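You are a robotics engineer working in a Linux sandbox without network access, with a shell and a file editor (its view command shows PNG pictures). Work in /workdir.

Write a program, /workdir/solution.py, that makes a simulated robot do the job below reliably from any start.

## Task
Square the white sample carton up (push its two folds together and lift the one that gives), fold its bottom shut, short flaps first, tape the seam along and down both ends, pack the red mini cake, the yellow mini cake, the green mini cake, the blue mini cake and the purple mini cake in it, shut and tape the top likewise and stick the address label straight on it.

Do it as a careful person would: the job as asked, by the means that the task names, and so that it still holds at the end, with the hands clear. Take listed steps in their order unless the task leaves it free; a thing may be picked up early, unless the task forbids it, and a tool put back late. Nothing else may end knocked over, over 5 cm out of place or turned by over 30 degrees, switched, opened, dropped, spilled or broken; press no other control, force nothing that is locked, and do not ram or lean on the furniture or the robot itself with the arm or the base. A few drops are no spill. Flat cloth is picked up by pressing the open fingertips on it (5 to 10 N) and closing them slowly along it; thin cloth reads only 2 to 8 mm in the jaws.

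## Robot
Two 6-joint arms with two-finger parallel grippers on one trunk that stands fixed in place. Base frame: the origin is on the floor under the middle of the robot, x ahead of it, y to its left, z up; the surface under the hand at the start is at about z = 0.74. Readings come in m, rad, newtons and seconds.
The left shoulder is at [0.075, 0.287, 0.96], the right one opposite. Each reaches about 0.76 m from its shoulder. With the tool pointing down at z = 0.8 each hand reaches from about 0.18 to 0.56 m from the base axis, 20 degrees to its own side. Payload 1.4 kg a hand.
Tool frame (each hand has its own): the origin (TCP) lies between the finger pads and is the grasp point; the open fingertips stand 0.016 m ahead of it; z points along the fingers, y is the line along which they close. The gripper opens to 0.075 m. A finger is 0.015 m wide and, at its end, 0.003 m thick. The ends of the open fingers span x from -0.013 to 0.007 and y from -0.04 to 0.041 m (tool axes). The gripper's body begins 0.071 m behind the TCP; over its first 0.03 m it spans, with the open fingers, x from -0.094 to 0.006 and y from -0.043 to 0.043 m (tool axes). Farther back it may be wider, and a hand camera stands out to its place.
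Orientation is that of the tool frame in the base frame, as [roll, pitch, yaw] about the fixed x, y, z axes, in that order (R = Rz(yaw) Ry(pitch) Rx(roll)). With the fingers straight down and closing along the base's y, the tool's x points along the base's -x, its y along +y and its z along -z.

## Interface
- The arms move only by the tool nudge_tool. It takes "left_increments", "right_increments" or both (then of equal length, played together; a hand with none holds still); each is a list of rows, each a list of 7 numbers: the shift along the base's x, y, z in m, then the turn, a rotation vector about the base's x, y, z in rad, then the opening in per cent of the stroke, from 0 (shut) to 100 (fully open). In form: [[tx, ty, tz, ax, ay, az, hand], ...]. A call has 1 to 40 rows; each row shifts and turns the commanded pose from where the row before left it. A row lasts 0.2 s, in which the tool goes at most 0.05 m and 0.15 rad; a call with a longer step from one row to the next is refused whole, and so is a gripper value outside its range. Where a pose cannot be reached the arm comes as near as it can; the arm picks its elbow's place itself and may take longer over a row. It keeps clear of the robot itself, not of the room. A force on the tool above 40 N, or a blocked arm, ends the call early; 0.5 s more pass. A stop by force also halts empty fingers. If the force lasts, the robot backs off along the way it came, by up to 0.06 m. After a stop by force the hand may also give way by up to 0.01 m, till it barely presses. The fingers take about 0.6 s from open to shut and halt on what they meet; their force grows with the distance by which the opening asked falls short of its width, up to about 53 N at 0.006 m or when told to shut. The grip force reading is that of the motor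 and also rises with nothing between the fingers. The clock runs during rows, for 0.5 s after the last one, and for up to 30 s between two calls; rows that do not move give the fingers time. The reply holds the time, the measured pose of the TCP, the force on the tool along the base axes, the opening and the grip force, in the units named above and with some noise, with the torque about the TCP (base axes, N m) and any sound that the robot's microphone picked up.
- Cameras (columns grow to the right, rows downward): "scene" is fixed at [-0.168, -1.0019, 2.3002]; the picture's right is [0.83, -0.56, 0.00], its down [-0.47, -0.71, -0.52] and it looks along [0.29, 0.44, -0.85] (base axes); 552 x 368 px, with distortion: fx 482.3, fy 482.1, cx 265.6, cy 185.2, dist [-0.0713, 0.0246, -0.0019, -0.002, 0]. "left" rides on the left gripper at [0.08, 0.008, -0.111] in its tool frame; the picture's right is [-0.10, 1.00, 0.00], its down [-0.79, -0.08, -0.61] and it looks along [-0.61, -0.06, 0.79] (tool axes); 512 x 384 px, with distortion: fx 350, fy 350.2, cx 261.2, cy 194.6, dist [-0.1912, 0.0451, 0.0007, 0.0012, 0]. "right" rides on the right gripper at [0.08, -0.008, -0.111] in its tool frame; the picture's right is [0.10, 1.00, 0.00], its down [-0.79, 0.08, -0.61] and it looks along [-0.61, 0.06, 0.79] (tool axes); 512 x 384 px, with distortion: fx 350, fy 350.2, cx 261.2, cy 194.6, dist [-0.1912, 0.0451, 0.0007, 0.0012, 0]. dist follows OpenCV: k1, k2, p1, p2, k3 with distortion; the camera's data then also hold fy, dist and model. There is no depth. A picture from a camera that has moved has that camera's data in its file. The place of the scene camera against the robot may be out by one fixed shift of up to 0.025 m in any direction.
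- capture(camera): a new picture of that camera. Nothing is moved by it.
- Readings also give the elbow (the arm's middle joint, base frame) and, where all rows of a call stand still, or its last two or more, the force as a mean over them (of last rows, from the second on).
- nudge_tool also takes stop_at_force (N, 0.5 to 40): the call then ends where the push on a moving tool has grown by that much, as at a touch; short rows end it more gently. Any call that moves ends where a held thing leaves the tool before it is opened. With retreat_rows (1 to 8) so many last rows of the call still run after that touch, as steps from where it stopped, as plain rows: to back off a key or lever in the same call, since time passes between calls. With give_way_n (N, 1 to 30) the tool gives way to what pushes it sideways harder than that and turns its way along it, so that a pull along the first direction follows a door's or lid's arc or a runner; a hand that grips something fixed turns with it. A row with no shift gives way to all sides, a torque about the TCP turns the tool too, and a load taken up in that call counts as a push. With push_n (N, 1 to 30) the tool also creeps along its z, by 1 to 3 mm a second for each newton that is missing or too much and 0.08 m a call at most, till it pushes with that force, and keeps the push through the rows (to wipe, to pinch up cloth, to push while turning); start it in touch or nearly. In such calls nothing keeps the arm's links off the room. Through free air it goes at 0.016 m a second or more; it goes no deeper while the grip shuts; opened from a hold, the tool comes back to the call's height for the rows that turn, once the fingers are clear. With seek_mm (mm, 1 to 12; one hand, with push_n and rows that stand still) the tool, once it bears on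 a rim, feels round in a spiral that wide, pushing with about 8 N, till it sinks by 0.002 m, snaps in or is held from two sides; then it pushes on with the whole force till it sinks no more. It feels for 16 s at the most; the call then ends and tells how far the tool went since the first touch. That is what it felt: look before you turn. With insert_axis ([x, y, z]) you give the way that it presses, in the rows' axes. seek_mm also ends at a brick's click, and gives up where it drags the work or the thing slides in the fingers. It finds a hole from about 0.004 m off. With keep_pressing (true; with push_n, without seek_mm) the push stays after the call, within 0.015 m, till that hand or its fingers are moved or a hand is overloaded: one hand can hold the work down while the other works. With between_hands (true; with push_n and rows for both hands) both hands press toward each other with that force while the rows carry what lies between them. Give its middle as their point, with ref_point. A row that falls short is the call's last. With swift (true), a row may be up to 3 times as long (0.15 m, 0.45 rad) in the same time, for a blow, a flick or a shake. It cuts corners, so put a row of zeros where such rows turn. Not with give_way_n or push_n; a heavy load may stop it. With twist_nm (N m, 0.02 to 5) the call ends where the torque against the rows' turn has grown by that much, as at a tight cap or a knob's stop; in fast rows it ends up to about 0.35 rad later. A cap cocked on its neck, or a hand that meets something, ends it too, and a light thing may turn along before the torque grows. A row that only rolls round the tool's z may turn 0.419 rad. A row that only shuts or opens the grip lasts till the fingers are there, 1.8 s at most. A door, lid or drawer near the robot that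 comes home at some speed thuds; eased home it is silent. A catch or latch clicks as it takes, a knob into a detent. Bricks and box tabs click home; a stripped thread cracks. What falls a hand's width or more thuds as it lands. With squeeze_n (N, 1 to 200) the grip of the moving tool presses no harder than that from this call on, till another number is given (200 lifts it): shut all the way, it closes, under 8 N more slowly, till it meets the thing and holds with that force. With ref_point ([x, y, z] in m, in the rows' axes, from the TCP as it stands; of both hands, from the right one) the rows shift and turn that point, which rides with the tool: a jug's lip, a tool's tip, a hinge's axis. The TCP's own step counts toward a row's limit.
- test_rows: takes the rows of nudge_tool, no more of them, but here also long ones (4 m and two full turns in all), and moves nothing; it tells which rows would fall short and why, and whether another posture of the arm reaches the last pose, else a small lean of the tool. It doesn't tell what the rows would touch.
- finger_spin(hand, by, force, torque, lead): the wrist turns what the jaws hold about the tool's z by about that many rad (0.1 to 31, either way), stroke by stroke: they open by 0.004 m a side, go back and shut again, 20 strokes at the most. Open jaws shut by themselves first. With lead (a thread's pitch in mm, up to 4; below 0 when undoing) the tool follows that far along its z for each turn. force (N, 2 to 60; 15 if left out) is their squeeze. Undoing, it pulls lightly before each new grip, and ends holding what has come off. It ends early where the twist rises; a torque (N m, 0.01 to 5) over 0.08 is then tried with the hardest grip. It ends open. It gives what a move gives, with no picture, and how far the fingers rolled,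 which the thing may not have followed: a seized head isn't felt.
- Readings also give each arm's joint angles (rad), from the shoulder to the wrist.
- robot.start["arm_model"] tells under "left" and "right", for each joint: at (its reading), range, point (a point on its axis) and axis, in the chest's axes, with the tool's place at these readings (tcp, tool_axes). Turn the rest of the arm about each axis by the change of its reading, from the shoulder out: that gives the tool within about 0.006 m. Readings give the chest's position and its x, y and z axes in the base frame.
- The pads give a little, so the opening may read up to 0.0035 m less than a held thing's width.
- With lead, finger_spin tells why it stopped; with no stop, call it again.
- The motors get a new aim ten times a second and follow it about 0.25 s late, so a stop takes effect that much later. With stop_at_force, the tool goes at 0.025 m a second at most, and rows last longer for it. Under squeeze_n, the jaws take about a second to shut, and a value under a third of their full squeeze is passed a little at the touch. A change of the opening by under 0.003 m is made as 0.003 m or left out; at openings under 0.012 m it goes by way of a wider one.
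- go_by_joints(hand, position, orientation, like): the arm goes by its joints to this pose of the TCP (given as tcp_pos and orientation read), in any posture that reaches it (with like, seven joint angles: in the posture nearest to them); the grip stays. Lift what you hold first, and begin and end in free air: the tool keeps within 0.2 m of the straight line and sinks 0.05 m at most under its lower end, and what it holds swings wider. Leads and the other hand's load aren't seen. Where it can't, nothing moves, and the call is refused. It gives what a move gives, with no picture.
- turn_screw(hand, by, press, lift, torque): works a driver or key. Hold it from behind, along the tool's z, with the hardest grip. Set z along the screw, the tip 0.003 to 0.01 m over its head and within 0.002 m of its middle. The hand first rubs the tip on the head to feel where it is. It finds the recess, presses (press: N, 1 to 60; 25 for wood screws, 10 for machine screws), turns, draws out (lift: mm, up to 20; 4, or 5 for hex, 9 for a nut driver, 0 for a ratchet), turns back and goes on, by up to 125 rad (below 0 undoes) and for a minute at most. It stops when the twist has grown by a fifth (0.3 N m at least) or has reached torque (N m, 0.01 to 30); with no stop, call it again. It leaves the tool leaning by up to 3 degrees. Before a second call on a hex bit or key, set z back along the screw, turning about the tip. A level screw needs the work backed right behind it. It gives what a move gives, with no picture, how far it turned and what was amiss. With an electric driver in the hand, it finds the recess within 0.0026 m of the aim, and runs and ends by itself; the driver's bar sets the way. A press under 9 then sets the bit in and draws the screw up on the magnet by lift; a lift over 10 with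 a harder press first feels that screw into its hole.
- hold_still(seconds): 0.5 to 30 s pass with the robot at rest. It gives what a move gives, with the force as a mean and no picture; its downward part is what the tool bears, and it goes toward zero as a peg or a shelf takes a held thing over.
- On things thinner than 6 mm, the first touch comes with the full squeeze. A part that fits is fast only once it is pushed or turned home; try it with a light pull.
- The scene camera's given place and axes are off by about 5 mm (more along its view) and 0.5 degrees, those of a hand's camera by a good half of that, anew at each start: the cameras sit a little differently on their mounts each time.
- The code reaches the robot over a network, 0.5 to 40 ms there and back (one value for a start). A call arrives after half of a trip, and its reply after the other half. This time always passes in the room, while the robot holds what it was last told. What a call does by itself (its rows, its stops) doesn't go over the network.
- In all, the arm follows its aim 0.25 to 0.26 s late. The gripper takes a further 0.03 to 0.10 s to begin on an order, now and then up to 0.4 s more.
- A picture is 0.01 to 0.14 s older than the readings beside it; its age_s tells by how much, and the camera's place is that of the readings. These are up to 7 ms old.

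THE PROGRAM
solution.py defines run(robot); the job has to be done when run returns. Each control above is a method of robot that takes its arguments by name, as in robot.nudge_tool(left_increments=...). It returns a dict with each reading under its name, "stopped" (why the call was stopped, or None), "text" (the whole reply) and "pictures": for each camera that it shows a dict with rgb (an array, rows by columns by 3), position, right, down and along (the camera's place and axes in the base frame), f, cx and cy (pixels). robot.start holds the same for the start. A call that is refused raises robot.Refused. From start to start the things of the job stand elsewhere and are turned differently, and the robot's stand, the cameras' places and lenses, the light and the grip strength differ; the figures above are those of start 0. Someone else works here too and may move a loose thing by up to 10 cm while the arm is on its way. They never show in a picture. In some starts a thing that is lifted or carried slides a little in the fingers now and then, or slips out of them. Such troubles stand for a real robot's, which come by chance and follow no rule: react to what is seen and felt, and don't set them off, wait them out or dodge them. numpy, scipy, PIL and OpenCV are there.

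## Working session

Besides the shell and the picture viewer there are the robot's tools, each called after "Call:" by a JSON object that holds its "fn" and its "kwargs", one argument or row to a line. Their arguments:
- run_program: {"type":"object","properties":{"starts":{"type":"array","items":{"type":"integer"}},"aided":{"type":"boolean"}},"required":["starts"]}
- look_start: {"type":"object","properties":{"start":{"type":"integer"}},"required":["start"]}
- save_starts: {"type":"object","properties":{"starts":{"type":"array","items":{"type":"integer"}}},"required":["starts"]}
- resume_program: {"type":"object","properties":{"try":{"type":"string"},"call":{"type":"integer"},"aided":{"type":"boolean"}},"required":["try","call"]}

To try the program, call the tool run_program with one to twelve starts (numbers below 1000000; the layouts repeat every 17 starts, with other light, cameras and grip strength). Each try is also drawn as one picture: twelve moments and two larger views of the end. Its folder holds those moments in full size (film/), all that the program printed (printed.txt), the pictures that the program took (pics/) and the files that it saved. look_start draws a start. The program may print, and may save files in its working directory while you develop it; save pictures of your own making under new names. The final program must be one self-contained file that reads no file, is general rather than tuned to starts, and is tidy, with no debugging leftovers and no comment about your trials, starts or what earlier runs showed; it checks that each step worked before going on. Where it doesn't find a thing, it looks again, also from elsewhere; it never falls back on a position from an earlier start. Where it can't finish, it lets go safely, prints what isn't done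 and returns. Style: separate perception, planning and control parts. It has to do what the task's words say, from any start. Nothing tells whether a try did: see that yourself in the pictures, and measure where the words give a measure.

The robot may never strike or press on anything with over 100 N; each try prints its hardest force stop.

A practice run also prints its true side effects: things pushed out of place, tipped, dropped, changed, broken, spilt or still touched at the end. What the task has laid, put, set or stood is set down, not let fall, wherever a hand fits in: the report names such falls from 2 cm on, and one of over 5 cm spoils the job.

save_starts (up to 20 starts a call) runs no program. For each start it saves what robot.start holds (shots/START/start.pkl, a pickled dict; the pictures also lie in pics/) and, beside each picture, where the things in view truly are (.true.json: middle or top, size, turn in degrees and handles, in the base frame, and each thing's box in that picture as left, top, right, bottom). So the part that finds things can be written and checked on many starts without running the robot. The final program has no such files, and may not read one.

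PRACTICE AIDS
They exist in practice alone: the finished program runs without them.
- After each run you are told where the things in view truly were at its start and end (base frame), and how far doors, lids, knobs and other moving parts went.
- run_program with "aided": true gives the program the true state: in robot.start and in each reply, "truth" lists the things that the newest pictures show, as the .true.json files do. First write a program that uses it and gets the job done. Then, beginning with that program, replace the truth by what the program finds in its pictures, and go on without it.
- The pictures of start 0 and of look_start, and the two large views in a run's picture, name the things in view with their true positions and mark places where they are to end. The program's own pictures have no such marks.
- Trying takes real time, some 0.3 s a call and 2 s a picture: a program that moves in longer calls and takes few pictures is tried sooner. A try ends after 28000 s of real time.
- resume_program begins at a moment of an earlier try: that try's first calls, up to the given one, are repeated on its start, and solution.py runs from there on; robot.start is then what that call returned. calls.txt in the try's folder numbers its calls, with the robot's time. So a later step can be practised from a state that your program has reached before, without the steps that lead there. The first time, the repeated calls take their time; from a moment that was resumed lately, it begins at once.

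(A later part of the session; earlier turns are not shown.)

```bash
cd /workdir/dev; cat control.py; cat mover.py
```

```text
from views import *


# =====================================================================================
# Control: moving the arms
# =====================================================================================
STROKE = 0.075
TIP = vec(0, 0, 0.016)
STIFFNESS = vec(80, 80, 80, 10, 10, 10)
LEANS = np.array([expm(unit(axis) * angle * DEG) for angle in (3, 6, 10, 15, 22) for axis in itertools.product((0, -1, 1), repeat=3) if any(axis)])


class Step:
    """A true pose of the tool, the force that it is to exert there at one of its points, and its opening."""

    def __init__(self, T, force=(0, 0, 0), at=TIP, opening=None, torque=(0, 0, 0)):
        self.T, self.at, self.opening = T, at, opening
        self.wrench = np.r_[force, cross(T[:3, :3] @ at, force) + torque]

    def shifted(self, shift):
        step = Step(shifted(self.T, shift), at=self.at, opening=self.opening)
        step.wrench = self.wrench
        return step

    def toward(self, other, part):
        step = Step(moved(self.T, difference(self.T, other.T) * part), opening=self.opening + (other.opening - self.opening) * part)
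        step.wrench = self.wrench + (other.wrench - self.wrench) * part
        return step


def poses_at(points, attitudes, held=TIP):
    """Poses by (point, attitude) that bring a point of the tool to each of the points."""
    T = np.tile(np.eye(4), (len(points), len(attitudes), 1, 1))
    T[..., :3, :3], T[..., :3, 3] = attitudes, np.asarray(points)[:, None] - attitudes @ held
    return T


def jacobian(hand, q):
    T, places, axes = chain(hand, q)
    return np.c_[np.cross(axes, T[:3, 3] - places), axes].T


class Arms:
    """Both arms, moved in true coordinates through their calibrated models."""

    def __init__(self, robot):
        self.robot = robot
        self.reading = robot.start
        self.model = {hand: ArmModel(hand) for hand in SIDE}
        self.aim, self.goal, self.bias = {}, {}, {hand: np.zeros(3) for hand in SIDE}
        self.adrift = set()
        for hand in SIDE:
            self.stay(hand, STROKE)

    def stay(self, hand, opening=None):
        """Take the place where the hand has got to as its aim."""
        self.aim[hand] = self.read_pose(hand)
        self.goal[hand] = Step(self.where(hand), opening=self.goal[hand].opening if opening is None else opening)

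    def adopt(self, models):
        self.model = models
        for hand in SIDE:
            self.goal[hand].T = models[hand].true_pose(inverse(hand, self.aim[hand]))

    def joints(self, hand):
        return np.delete(np.array(self.reading[hand + "_joint angles"], float), 2)

    def read_pose(self, hand):
        return pose(self.reading[hand + "_tcp_pos"], Rotation.from_euler("xyz", self.reading[hand + "_orientation"]).as_matrix())

    def where(self, hand):
        """The true pose of the tool."""
        return self.model[hand].true_pose(self.joints(hand))

    def aimed(self, hand):
        return self.goal[hand].T

    def width(self, hand):
        return self.reading[hand + "_grip_width"]

    def look(self, hand):
        return View(self.robot.capture(camera=hand)["pictures"][hand], hand, self.joints(hand), self.model[hand])

    def within_reach(self, hand, T, at=TIP):
        """The pose, or if that is beyond reach, the one least turned about a point of the tool that is not."""
        if self.model[hand].margin(T) > -0.01:
            return T
        poses = poses_at([tf(T, at)], LEANS @ T[:3, :3], at)[0]
        return poses[np.argmax(np.minimum(self.model[hand].margin(poses), 0))]

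    def command_joints(self, hand, step):
        q = self.model[hand].joints_for(step.T)
        if min((q - JOINT_LOW).min(), (JOINT_HIGH - q).min()) < -0.12:
            raise Failure("a pose is beyond the reach of the %s arm" % hand)
        mass, centre = self.model[hand].load
        q = q + jacobian(hand, q).T @ (step.wrench + Step(step.T, 9.81 * mass * EZ, centre).wrench) / STIFFNESS
        return np.clip(q, JOINT_LOW + 0.002, JOINT_HIGH - 0.002)

    def command_for(self, hand, step):
        return forward(hand, self.command_joints(hand, step))

    def commands_for(self, steps):
        """Pairs (commanded pose, step) for each hand, with more of them where a row would be too long."""
        commands = {hand: [(self.aim[hand], None)] for hand in steps}
        for row in zip(*steps.values()):
            changes = [difference(commands[hand][-1][0], self.command_for(hand, step)) for hand, step in zip(steps, row)]
            parts = 1 + int(max(max(norm(d[:3]) / 0.049, norm(d[3:]) / 0.148) for d in changes))
            for hand, step, d in zip(steps, row, changes):
                commands[hand] += [(moved(commands[hand][-1][0], d * (k + 1) / parts), step) for k in range(parts)]
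        return {hand: pairs[1:] for hand, pairs in commands.items()}

    def play(self, steps, **options):
        """Send equally long lists of steps, one per hand. Returns why the motion was cut short, or None."""
        commands = self.commands_for(steps)
        for first in range(0, max(map(len, commands.values())), 40):
            arguments = dict(options)
            for hand in steps:
                rows = arguments[hand + "_increments"] = []
                for T, step in commands[hand][first:first + 40]:
                    rows.append(difference(self.aim[hand], T).tolist() + [100 * min(1, max(0, step.opening / STROKE))])
                    self.aim[hand], self.goal[hand] = T, step
            self.reading = self.robot.nudge_tool(**arguments)
            short = re.search(r"out of reach[^\n]*?row (\d+)[^\n]*", self.reading["text"])
            if self.reading["stopped"] or short:
                self.adrift.update(steps)
                for hand in steps:
                    if self.reading["stopped"]:
                        self.stay(hand)
                    else:
                        self.aim[hand], self.goal[hand] = commands[hand][first + int(short[1]) - 1]
                return self.reading["stopped"] or short[0]
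        return None

    def follow(self, paths, speed=0.12, turn=0.5, rest=0, **options):
        """Lead each hand through its poses or steps, all hands in step, at up to speed (m/s) and turn (rad/s)."""
        count = max(map(len, paths.values()))
        paths = {hand: [self.goal[hand]] + [s if isinstance(s, Step) else Step(s) for s in list(path) + [path[-1]] * (count - len(path))]
                 for hand, path in paths.items()}
        seconds = np.full(count, 1e-6)
        for hand, path in paths.items():
            for k, (a, b) in enumerate(zip(path, path[1:])):
                b.T, b.opening = self.within_reach(hand, b.T, b.at), a.opening if b.opening is None else b.opening
                d, sent = difference(a.T, b.T), difference(self.command_for(hand, a), self.command_for(hand, b))
                seconds[k] = max(seconds[k], norm(d[:3]) / speed, norm(d[3:]) / turn, norm(sent[:3]) / 0.21, norm(sent[3:]) / 0.64,
                                 norm(b.wrench[:3] - a.wrench[:3]) / 15, abs(b.opening - a.opening) / 0.125)
        clock = np.r_[0, np.cumsum(seconds)]
        rows = int(np.ceil(clock[-1] / 0.2))
        places = np.interp(np.r_[np.arange(1, rows + 1) / rows, [1] * rest] * clock[-1], clock, np.arange(count + 1))
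        return self.play({hand: [path[k].toward(path[k + 1], place - k) for place in places for k in [min(int(place), count - 1)]]
                          for hand, path in paths.items()}, **options)

    def go(self, hand, *path, **options):
        return self.follow({hand: path}, **options)

    def postures_along(self, hand, postures, count=40):
        """Evenly spaced postures from the present one through the given ones."""
        postures = [self.model[hand].joints_for(self.aimed(hand))] + list(postures)
        knots = np.r_[0, np.cumsum([np.abs(b - a).max() + 1e-9 for a, b in zip(postures, postures[1:])])]
        return np.array([np.interp(np.linspace(0, knots[-1], count + 1)[1:], knots, joint) for joint in np.transpose(postures)]).T

    def swing(self, routes, opening=None, speed=0.21, turn=0.64):
        """Move by the joints through lists of postures, both hands at once."""
        paths = {}
        for hand, postures in routes.items():
            along, self.bias[hand] = self.postures_along(hand, postures), np.zeros(3)
            start, end = self.goal[hand].opening, (opening or {}).get(hand, self.goal[hand].opening)
            paths[hand] = [Step(self.model[hand].true_pose(q), opening=width) for q, width in zip(along, np.linspace(start, end, len(along)))]
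        return self.follow(paths, speed, turn)

    def jump(self, hand, q, goal=None):
        """A quick move through free air to joint readings. After it the commanded pose is known for sure."""
        T = forward(hand, q)
        self.reading = self.robot.go_by_joints(hand=hand, position=T[:3, 3].tolist(), like=np.insert(q, 2, 0).tolist(),
                                               orientation=Rotation.from_matrix(T[:3, :3]).as_euler("xyz").tolist())
        self.aim[hand], self.goal[hand] = T, goal or Step(self.model[hand].true_pose(q), opening=self.goal[hand].opening)
        if self.reading["stopped"]:
            self.stay(hand)
        else:
            self.adrift.discard(hand)
        return self.reading["stopped"]

    def heard(self, sound):
        return sound in str(self.reading.get("heard"))

    def grip(self, hand, opening, rows=3, **options):
        step = self.goal[hand].toward(self.goal[hand], 0)
        step.opening = opening
        return self.play({hand: [step] * rows}, **options)

    def rest(self, seconds=0.5):
        self.reading = self.robot.hold_still(seconds=seconds)

    def settle(self, targets, tolerance=0.0015, tries=3):
        """Make up for the joints' friction till the tools truly stand at their targets."""
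        for _ in range(tries):
            errors = {hand: difference(self.where(hand), T) for hand, T in targets.items()}
            off = {hand: d for hand, d in errors.items() if norm(d[:3]) > tolerance or norm(d[3:]) > 10 * tolerance}
            if not off:
                break
            self.follow({hand: [moved(self.aimed(hand), 0.8 * d)] for hand, d in off.items()})

    def track(self, legs, free=np.eye(3), gain=0.6, meanwhile=None, **options):
        """Follow legs of steps, one leg a call, and make up along the free directions for where the tools fall short.
        Another hand may take plain steps meanwhile."""
        for leg in legs:
            for hand in leg:
                self.bias[hand] = self.bias[hand] @ np.transpose(free) @ free
            paths = {hand: [step.shifted(self.bias[hand]) for step in steps] for hand, steps in leg.items()}
            stop = self.follow({**paths, **(meanwhile or {})}, **options)
            if stop:
                raise Failure("an arm was stopped: %s" % stop)
            for hand, steps in leg.items():
                short = tf(steps[-1].T, steps[-1].at) - tf(self.where(hand), steps[-1].at)
                self.bias[hand] = np.clip(self.bias[hand] + gain * (short @ np.transpose(free)) @ free, -0.03, 0.03)
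from search import *


PARK = {"left": vec(-0.5, -0.3, 1.7, 1.3, 1.57, 0), "right": vec(-0.7, -0.3, 1.7, 1.3, 1.57, 0)}
NOTHING = np.zeros((0, 4))


class Mover(Arms):
    """Arms that find their own way among the known things."""

    def __init__(self, robot):
        super().__init__(robot)
        self.things = {"table": TABLE, "trunk": TRUNK}
        self.held = {hand: NOTHING for hand in SIDE}

    def blocks(self, without=()):
        return [block for name, thing in self.things.items() if name not in without for block in thing.blocks()]

    @contextlib.contextmanager
    def supposing(self, changes):
        """Plan as if the named things were as given; None stands for gone."""
        known = self.things
        self.things = {name: thing for name, thing in {**known, **changes}.items() if thing}
        try:
            yield
        finally:
            self.things = known

    def shape(self, hand, opening=None):
        return np.vstack([hand_balls(hand, self.goal[hand].opening if opening is None else opening), self.held[hand]])

    def posture(self, hand):
        return self.model[hand].joints_for(self.aimed(hand))

    def spheres(self, hand, poses, opening=None):
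        return arm_balls(self.model[hand], self.model[hand].rough_joints(np.asarray(poses)), self.shape(hand, opening))

    def commanded_spheres(self, hand, steps, opening):
        return arm_balls(self.model[hand], [self.command_joints(hand, step) for step in steps], hand_balls(hand, opening))

    def room(self, hand, opening=None, without=(), alone=False):
        other = OTHER[hand]
        return Room(self.model[hand], self.shape(hand, opening), self.blocks(without), None if alone else self.spheres(other, self.aimed(other)))

    def merits(self, hand, poses, opening=None, without=(), touched=(), alone=True, ends=2):
        """How roomy each pose is: the least of joint margin (rad) and clearance (dm).
        The fingers' ends count for nothing, and the hand may come close to the touched blocks."""
        poses = np.asarray(poses)
        postures = self.model[hand].rough_joints(poses.reshape(-1, 4, 4))
        merits = joint_margin(postures)
        reached = merits > -0.05
        if reached.any():
            room = self.room(hand, opening, without, alone)
            room.in_hand = room.in_hand[ends:]
            room_merits = 10 * room.clearance(postures[reached])
            if touched:
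                room_merits = np.minimum(room_merits, 0.05 + 20 * gaps(*arm_balls(room.model, postures[reached], room.in_hand), touched))
            merits[reached] = np.minimum(merits[reached], room_merits)
        return merits.reshape(poses.shape[:-2])

    def way(self, hand, target, opening):
        q = self.model[hand].joints_for(self.within_reach(hand, target)) if np.ndim(target) == 2 else target
        if joint_margin(q) < -0.1:
            raise Failure("a pose is beyond the reach of the %s arm" % hand)
        shunned = self.blocks(set(self.things) - {"carton"})
        return self.room(hand, max(self.goal[hand].opening, opening)).route(self.posture(hand), q, shunned)

    def travel(self, targets, opening=None, **options):
        """Move hands to postures or poses, round whatever is in the way; both at once where they stay well apart."""
        opening = {hand: self.goal[hand].opening if opening is None else opening[hand] if isinstance(opening, dict) else opening for hand in targets}
        waiting = list(targets)
        while waiting:
            routes = {hand: route for hand in waiting for route in [self.way(hand, targets[hand], opening[hand])] if route}
            if not routes:
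                stuck = OTHER[waiting[0]]
                if len(waiting) < 2 or norm(self.posture(stuck) - PARK[stuck]) < 0.01:
                    raise Failure("the %s arm has no free way" % waiting[0])
                self.travel({stuck: PARK[stuck]})
                continue
            if len(routes) == 2:
                a, b = (arm_balls(self.model[hand], self.postures_along(hand, routes[hand]), self.shape(hand, STROKE)) for hand in SIDE)
                if min(gaps_between((a[0][i], a[1]), (b[0][j], b[1])).min() for i, j in (np.s_[5:, :-5], np.s_[:, :], np.s_[:-5, 5:])) < 0.03:
                    del routes["left"]
            stop = self.swing(routes, opening, **options)
            if stop:
                raise Failure("an arm was stopped on its way: %s" % stop)
            waiting = [hand for hand in waiting if hand not in routes]
        for hand in self.adrift & set(targets):
            with contextlib.suppress(self.robot.Refused):
                self.jump(hand, inverse(hand, self.aim[hand]), self.goal[hand])

    def take(self, hand, spheres, mass=0.0, centre=(0, 0, 0)):
        """From now on the hand carries these spheres and this mass, given in the tool frame."""
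        self.held[hand], self.model[hand].load = spheres, (mass, np.asarray(centre, float))

    def let_go(self, hand, opening):
        self.take(hand, NOTHING)
        self.grip(hand, opening)
```

```bash
cd /workdir/dev; cat stub.py go.sh da.sh sl.sh; cat ed.py | head -40
```

```text
from lab2 import *
class R0: start=pickle.load(open('/workdir/shots/3/start.pkl','rb'))
arms=Mover(R0)
def att(T):
    z=T[:3,2]; a=azimuth(z); p=np.arcsin(-z[2]); R=(rz(a)@ry(p-PI/2)@FINGERS_DOWN).T@T[:3,:3]
    return tuple(round(x/DEG) for x in (a,p,azimuth(R[:,0])))
def carried(T,b): return np.c_[tf(T,b[:,:3]),b[:,3]]
#!/bin/bash
# go.sh [checkpoint-glob] [until]: write the dev stub
ck=None; [ -n "$1" ] && [ "$1" != - ] && ck="'$(ls /workdir/runs/$1 | tail -1)'"
un=None; [ -n "$2" ] && un="'$2'"
printf "import sys\nsys.path.insert(0,'/workdir/dev')\nimport drive\ndef run(robot): drive.run(robot,$ck,$un,${3:-5})\n" > /workdir/solution.py; tail -1 /workdir/solution.py
#!/bin/bash
# da.sh until layouts...: dry runs, two at a time
export OMP_NUM_THREADS=1 OPENBLAS_NUM_THREADS=1; u=$1; shift
echo "$@" | tr ' ' '\n' | xargs -P2 -I{} /workdir/dev/py dryall.py $u {} | sort -n
#!/bin/bash
# sl.sh RUN START [from] [to] [width]
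awk -v a=${3:-0} -v b=${4:-99999} '$2 ~ /^[0-9]+$/ {n=$2} n>=a && n<=b' /workdir/runs/$(printf %03d $1)_start$2/log.txt | grep -v "^TEXT.*\(heard\|force\|grip\)" | sed -E 's/ z\[[^]]*\]//; s/  +/ /g; s/\[ /[/g; s/ \/ (-?0 ){4}/ /; s/ \/ (90 ){4}/ /; s/ z-?[0-3] / /; s/like (1.00|0.9.) //; s/ ERR (-?[0-4] ){2}-?[01]\.. sh-?[0-2]\.. fl( -?[0-5]){4}$//; s/ ERR (-?[0-4] ){2}-?[01]\..$//; s/^SEE //; s/ at \[/ [/; s/ yaw / /; s/shear /s/; s/LRNF //; s/0\.([0-9]{2,3})/.\1/g; s/out of reach, approached as far as the arm can//; s/an arm was stopped//' | awk '/^HEARD/{printf "%s%s ", $2, substr($0,index($0,$3),8); h=1; next} {if(h)print ""; h=0; print}' | cut -c1-${5:-220}
"""dev helper: replace whole functions/methods by name"""
import re
def put(path,new,name=None,after=None):
    s=open(path).read(); new=new.strip('\n')+'\n'
    ind=re.match(r' *',new)[0]; own=re.search(r'(?:def|class) (\w+)',new)[1]
    def span(n):
        m=re.search(r'^%s(?:def|class) %s\b'%(ind,n),s,re.M); assert m,n
        e=re.compile(r'\n\n+(?= {0,%d}\S)|\n*\Z'%len(ind)).search(s,m.end()); return m.start(),e.start()+1
    if after: a=b=span(after)[1]; new=('\n' if ind else '\n\n')+new
    else: a,b=span(name or own)
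    open(path,'w').write(s[:a]+new+s[b:])
def cut(path,name):
    s=open(path).read(); m=re.search(r'^( *)(?:def|class) %s\b'%name,s,re.M)
    e=re.compile(r'\n\n+(?= {0,%d}\S)|\n*\Z'%len(m[1])).search(s,m.end()); open(path,'w').write(s[:m.start()]+s[e.end():])
def sub(path,a,b,n=1):
    s=open(path).read(); assert s.count(a)>=1 and (n==0 or s.count(a)==n),(s.count(a),a); open(path,'w').write(s.replace(a,b))
```

```bash
cd /workdir/dev; cat drive.py; cat > /tmp/tp.py <<'E'
import re,sys
E
grep -n "TAPE\|ROLL" /workdir/runs/071_start120/log.txt | head; ./sl.sh 71 120 | grep -v "^LIFT\|^THING\|^STAYS\| pack \|carton_has_moved" | head -70
```

```text
"""dev driver: truth-backed finders, checkpoints, dry world"""
import glob, time, copy
import job as J
from job import *
from lab import Lab, log, pickle, os, sys, traceback
from lab2 import true_carton
np.set_printoptions(precision=3,suppress=True,linewidth=200)
import worker as W
def relabel(c,guess):
    best=None
    for s in ((1,1,1),(1,-1,-1),(-1,1,-1),(-1,-1,1)):
        T=c.T@pose(R=np.diag(s).astype(float)); score=np.trace(T[:3,:3].T@guess.T[:3,:3])
        if best is None or score>best[0]: best=(score,Carton(T,{(e*s[2],a,d*s[a]):v for (e,a,d),v in c.flaps.items()},c.shear*s[2]))
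    return best[1]
def truth_carton(truth):
    """frame with z toward the top end"""
    loc={'left':-EX,'right':EX,'front':EY,'back':-EY}
    shear=(90-truth.get('right wall',truth.get('left wall'))['now'])*DEG; best=None
    for sh in (shear,-shear):
        c=Carton(np.eye(4),None,sh); P=[];Q=[]
        for k,t in truth.items():
            w=k.split()
            if k=='carton': P.append(c.hinge(1,1,1)[:3,3]*vec(1,1,0)); Q.append(t['centre'])
            elif w[-1]=='flap':
                key=(1 if w[1]=='top' else -1,int(w[0] in('front','back')),int(loc[w[0]].sum())); P.append(c.hinge(*key)[:3,3]); Q.append(t['pivot']); c.flaps[key]=t['now']*DEG
            elif w[-1]=='wall': P.append(c.hinge(1,int(w[0]=='back'),int(loc[w[0]].sum()))[:3,3]*vec(1,1,0)); Q.append(t['centre'])
        P,Q=np.array(P),np.array(Q); R,e=Rotation.align_vectors(Q-Q.mean(0),P-P.mean(0)); R=R.as_matrix(); c.T=pose(Q.mean(0)-R@P.mean(0),R)
        if best is None or e<best[0]: best=(e,c)
    return best[1],best[0]
def show(c):
    f=lambda e:' '.join('%d'%round(c.flaps[(e,)+k[1:]]/DEG) for k in (LEFT_FLAP,RIGHT_FLAP,NEAR_FLAP,FAR_FLAP))
    return 'at %s yaw %.1f z%s shear %.1f LRNF %s / %s'%(c.T[:3,3],azimuth(c.T[:3,0])/DEG,c.T[:3,2].round(2),c.shear/DEG,f(1),f(-1))
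def err(t,x): return 'NONE' if x is None else '%.0f %.0f %.1f'%(*(x.middle-t.middle)[:2]*1000,difference(t.T,x.T)[5]/DEG*bool(x.TURN))
def cerr(t,c): return err(t,c)+' z%.0f sh%.1f fl '%((c.T-t.T)[2,3]*1000,(c.shear-t.shear)/DEG)+' '.join('%.0f'%((c.flaps[k]-t.flaps[k])/DEG) for k in SHORT_FLAPS+LONG_FLAPS)
NAMES=['survey','upend','bottom','turn',*COLOURS,'top','label']
def true_thing(lab,name,near):
    if name=='gun': t=lab.truth['red tape gun']; return Gun.lying_at(t['centre'],t['yaw']*DEG)
    if name=='feeder': t=lab.truth['address label']; return Feeder(pose(t['centre'],rz((t['yaw']+90)*DEG)))
    if name in COLOURS: return Cake(on_table(min(lab.cakes if lab.n>60 else lab.all_cakes.values(),key=lambda t:norm(t['centre']-near.middle))['centre']),name)
    fresh={k:t for k,t in lab.truth.items() if t['n']>lab.n-2 or lab.n<60}
    c,e=truth_carton({**{k:t for k,t in lab.truth.items() if 'wall' in k and not any('wall' in f for f in fresh)},**fresh})
    for k,t in lab.truth.items():
        w=k.split()
        if w[-1]=='flap': c.flaps[(1 if w[1]=='top' else -1,int(w[0] in('front','back')),1 if w[0] in('right','front') else -1)]=t['now']*DEG
    return relabel(c,near)
class Stop(Exception): pass
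class DevJob(Job):
    stage=0; troubles=0; limit=99
    def true(s,name,near):
        try: return true_thing(s.arms.robot,name,near)
        except Exception: return None
    def keep(s,kind,**k):
        a=s.arms; pickle.dump(dict(kind=kind,views=k.pop('views',None) or [e.view for e in s.seen],n=a.robot.n,arms=[a.spheres(h,a.where(h)) for h in SIDE],things=dict(s.things),**k),open('see_%03d_%s.pkl'%(a.robot.n,kind),'wb'))
    def survey(s):
        def cal(views):
            m=calibrate(views); s.views=views; log('MISFIT %.2f'%m[1]); return m
        W.calibrate=cal; super().survey(); true={k:s.true(k,s.things[k]) for k in SOUGHT}
        s.keep('things',views=s.__dict__.pop('views'),true={**s.things,**true})
        log('FOUND',*['%s %s [%s]'%(k,s.things[k].middle[:2].round(2),true[k] and err(true[k],s.things[k])) for k in SOUGHT])
    def see_carton(s,*g,**k):
        guesses=g or s.guesses or [s.carton]; before=dict(s.things); c=super().see_carton(*g,**k); t=s.true('carton',c)
        log('SEE',s.arms.robot.n,sys._getframe(1).f_code.co_name,show(c),'off',err(guesses[0],c),'like %.2f'%likeness(c,s.seen),'ERR',t and cerr(t,c))
        for n in ('gun',*COLOURS):
            if s.things.get(n) is not before.get(n): log('MOVED',n,err(before[n],s.things[n]))
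        s.keep('carton',expected=guesses[0],guesses=guesses,true=t or c)
        if not k: checkpoint(s)
        return c
    def still_there(s,name,hand,*a,**k):
        e=s.things[name]
        try: return super().still_there(name,hand,*a,**k)
        finally:
            x=s.things.get(name); t=s.true(name,x or e); log('THING',s.arms.robot.n,name,'off',err(e,x),'like %.2f'%likeness(x or e,s.seen),'ERR',t and err(t,x)); s.keep(name if name not in COLOURS else 'cake',expected=e,true=t or x)
    def carton_has_moved(s,hand):
        e=s.carton; n=s.arms.robot.n; r=super().carton_has_moved(hand)
        if s.arms.robot.n==n+2: x=find(e,s.seen,shown=.2); log('GLANCE',n,err(e,x),'like %.2f'%likeness(x,s.seen,.2)); s.keep('glance',expected=e,true=e)
        return r
    def lift(s,hand,name,*a):
        if name=='gun': log('STAYS %.2f'%likeness(s.things[name],s.seen,.05)); s.keep('near',expected=s.things[name],true=s.things[name])
        log('LIFT',s.arms.robot.n,hand,name,'width %.4f'%s.arms.width(hand)); super().lift(hand,name,*a)
    def is_taped(s):
        if not s.carton.shut: return False
        a=taped_share(s.carton,s.seen,-.115,.115),taped_depth(s.carton,s.seen,-1); r=super().is_taped()
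        log('TAPE %.2f %.3f'%a,'%.3f'%taped_depth(s.carton,s.seen,1),r); s.keep('tape',expected=s.carton,true=s.carton); return r
    def recover(s):
        log('RECOVER',s.arms.robot.n)
        try: super().recover()
        except Exception: log(traceback.format_exc()); raise
    def attempt(s,step,tries=6):
        def f():
            try: step()
            except (Failure,s.arms.robot.Refused) as e:
                log('TROUBLE',s.arms.robot.n,e,'<',*[x.name+':%d'%x.lineno for x in traceback.extract_tb(e.__traceback__)[1:]]); s.arms.robot.capture(camera='scene'); s.troubles+=1
                if s.troubles>s.limit: raise Stop
                raise
        return super().attempt(f,tries)
def checkpoint(job):
    a=job.arms; lab=a.robot; d={k:v for k,v in a.__dict__.items() if k not in('robot','reading')}
    for f in glob.glob('ck_%03d_*'%lab.n): os.remove(f)
    pickle.dump(dict(arms=d,job={k:v for k,v in job.__dict__.items() if k not in('arms','things','seen','troubles','limit')},n=lab.n,truth=lab.truth,cakes=lab.cakes,all_cakes=lab.all_cakes,
        reading={k:v for k,v in a.reading.items() if k!='pictures'}),open('ck_%03d_%s.pkl'%(lab.n,(NAMES+['end'])[job.stage]),'wb'))
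def load_checkpoint(job,lab,f):
    d=pickle.load(open(f,'rb')); job.arms.__dict__.update(d['arms']); job.arms.reading=d['reading']; job.things=job.arms.things; job.__dict__.update(d['job'])
    lab.n,lab.truth,lab.cakes,lab.all_cakes=d['n'],d['truth'],d['cakes'],d['all_cakes']
def run(robot,ck=None,until=None,limit=5):
    lab=Lab(robot); t0=time.time()
    if ck:
        class S: start=pickle.load(open(ck,'rb'))['reading']
        job=DevJob(S); job.arms.robot=lab; load_checkpoint(job,lab,ck); job.look(SIDE)
    else: job=DevJob(lab)
    job.limit=limit; steps=job.steps(); last=NAMES.index(until)+1 if until else len(steps)
    try:
        while job.stage<last and job.attempt(steps[job.stage][1]):
            log('DONE',lab.n,NAMES[job.stage],'t=%.0f real=%.0f cpu=%.0f'%(job.arms.reading['time'],time.time()-t0,time.process_time())); job.stage+=1; checkpoint(job)
        if job.stage==len(steps): job.attempt(job.return_gun,3); job.park(*SIDE)
        print('reached',(NAMES+['end'])[job.stage])
    except Exception as e:
        isinstance(e,Stop) or log(traceback.format_exc()); print('FAILED',lab.n,NAMES[min(job.stage,10)],repr(e))
49:TAPE 1.00 0.048 0.048 True
129:TAPE 1.00 0.048 0.048 True
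MISFIT .31
FOUND gun [.61 -.53] [2 3 -0.2] carton [.53 -.24] [5 -0 0.6] feeder [.73 .01] [1 3 0.0] red [.57 .28] [1 -0 0.0] yellow [.44 .16] [1 2 0.0] green [.45 .06] [1 2 0.0] blue [0.6 0.2] [0 1 0.0] purple [.59 .04] [1 1 0.0]
DONE 51 survey t=43 real=93 cpu=33
59 drag [.453 -.251 .747] -96.2 s86.7 0 0 0 0 off 18 4 3.8 ERR -22 -1 -13.9 sh-1.3 fl 0 0 0 0
80 make_room [.454 -.253 .747] -96.2 s86.7 0 0 0 0 off 1 -2 -0.0
102 lean_over [.462 -.164 .828] -96.2 s-1.3 0 0 -2 0 off -2 3 -0.0
113 stand_up [.414 -.217 .877] -71.9 s8.0 0 0 -2 10 off -36 3 -1.9
DONE 113 upend t=189 real=341 cpu=52
125 spread [.452 -.217 .877] -58.2 s2.7 2 0 -29 -25 off 2 3 0.8
143 fold_alone [.45 -.213 .877] -57.5 s2.7 2 56 -29 -25 off -2 4 0.8
160 crease [.452 -.216 .877] -59.8 s2.7 2 98 -29 -25 off 2 -3 -2.3
190 fold_far_flap [.448 -.219 .877] -56.7 s1.3 87 90 -29 52 off -4 -3 3.1 like .86
208 fold_alone [.454 -.218 .877] -58.6 s1.3 89 90 52 46 off 6 1 -1.9
219 slide_to [.451 -.221 .877] -53.4 s0.0 89 100 52 46 off 1 -1 -0.4 like .87 ERR -1 -0 0.0 sh-0.8 fl 1 11 0 -0
228 hold_long_flaps [.45 -.219 .877] -53.0 s0.0 90 90 90 90 off -1 2 0.4
243rip 244rip 249rip 250rip 251rip 255rip 256rip, rip 257rip 258rip 263rip 264rip 266rip 268snap 
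283 tape [.451 -.222 .877] -52.6 s0.0 90 90 90 90 off 1 -3 0.4 like .79
TAPE 1.00 .048 .048 True
DONE 286 bottom t=530 real=962 cpu=87
294 drag [.416 -.344 .877] -82.8 s0.0 90 90 90 90 off 11 -14 -0.8 like .79
302 drag [.405 -.329 .877] -84.3 s0.0 90 90 90 90 off 0 1 -2.3 like .76
316 lay_down [.553 -.31 .829] -78.9 s0.0 2 0 4 0 off -26 2 5.3
327 stand_up [.425 -.232 .792] -73.1 s-1.3 2 0 0 8 off -25 -12 -3.1
339 spread [.451 -.22 .792] -59.4 s-1.3 2 0 -27 -21 off 1 0 -0.4
DONE 339 turn t=692 real=1218 cpu=144
DONE 384 red t=773 real=1352 cpu=154
DONE 427 yellow t=848 real=1467 cpu=164
DONE 456 green t=901 real=1560 cpu=176
DONE 498 blue t=973 real=1667 cpu=186
DONE 542 purple t=1050 real=1777 cpu=197
560 fold_alone [.438 -.221 .792] -59.0 s0.0 2 56 -29 -21 off -2 3 -0.0 like .82
TEXT 569 stopped in row 1 (right hand): the held thing left the tool; the commanded pose is now the measured one
TROUBLE 569 : stopped in row 1 (right hand): the held thing left the tool; the commanded pose is now the measured one < close:283 fold_right_flap:234 crease:223 track:211
RECOVER 570
TEXT 571 stopped in row 1 (right hand): the held thing left the tool; the commanded pose is now the measured one
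585 recover [.433 -.22 .792] -60.1 s-1.3 2 80 -29 -19 off -5 1 -1.1 like .84
602 crease [.432 -.22 .792] -60.1 s0.0 2 90 -29 -21 off -1 0 0.0 like .83
633 fold_far_flap [.43 -.224 .792] -59.0 s0.0 89 90 -27 52 off -2 -4 1.1 like .78
651 fold_alone [.44 -.223 .792] -61.7 s-1.3 87 90 50 48 off 10 1 -2.7
662 slide_to [.449 -.223 .792] -53.0 s-1.3 102 88 54 48 off -1 -3 -0.0 like .86 ERR 0 0 0.1 sh-0.6 fl 14 -1 1 0
672 hold_long_flaps [.448 -.221 .792] -53.0 s-1.3 90 90 90 90 off -1 2 0.0
687rip 688rip 693rip 694rip 695rip, rip 699rip 700rip, rip 701rip 702rip 707rip 710rip 712snap 
727 tape [.451 -.223 .792] -53.0 s-1.3 90 90 90 90 off 3 -2 0.0 like .76
TAPE 1.00 .048 .048 True
DONE 730 top t=1380 real=2551 cpu=224
734 stick_label [.45 -.223 .792] -52.6 s-1.3 90 90 90 90 off -1 0 0.4 like .76
773 stick_label [.452 -.224 .792] -52.6 s-1.3 90 90 90 90 off 2 -3 0.0 like .85
DONE 773 label t=1458 real=2720 cpu=226
```

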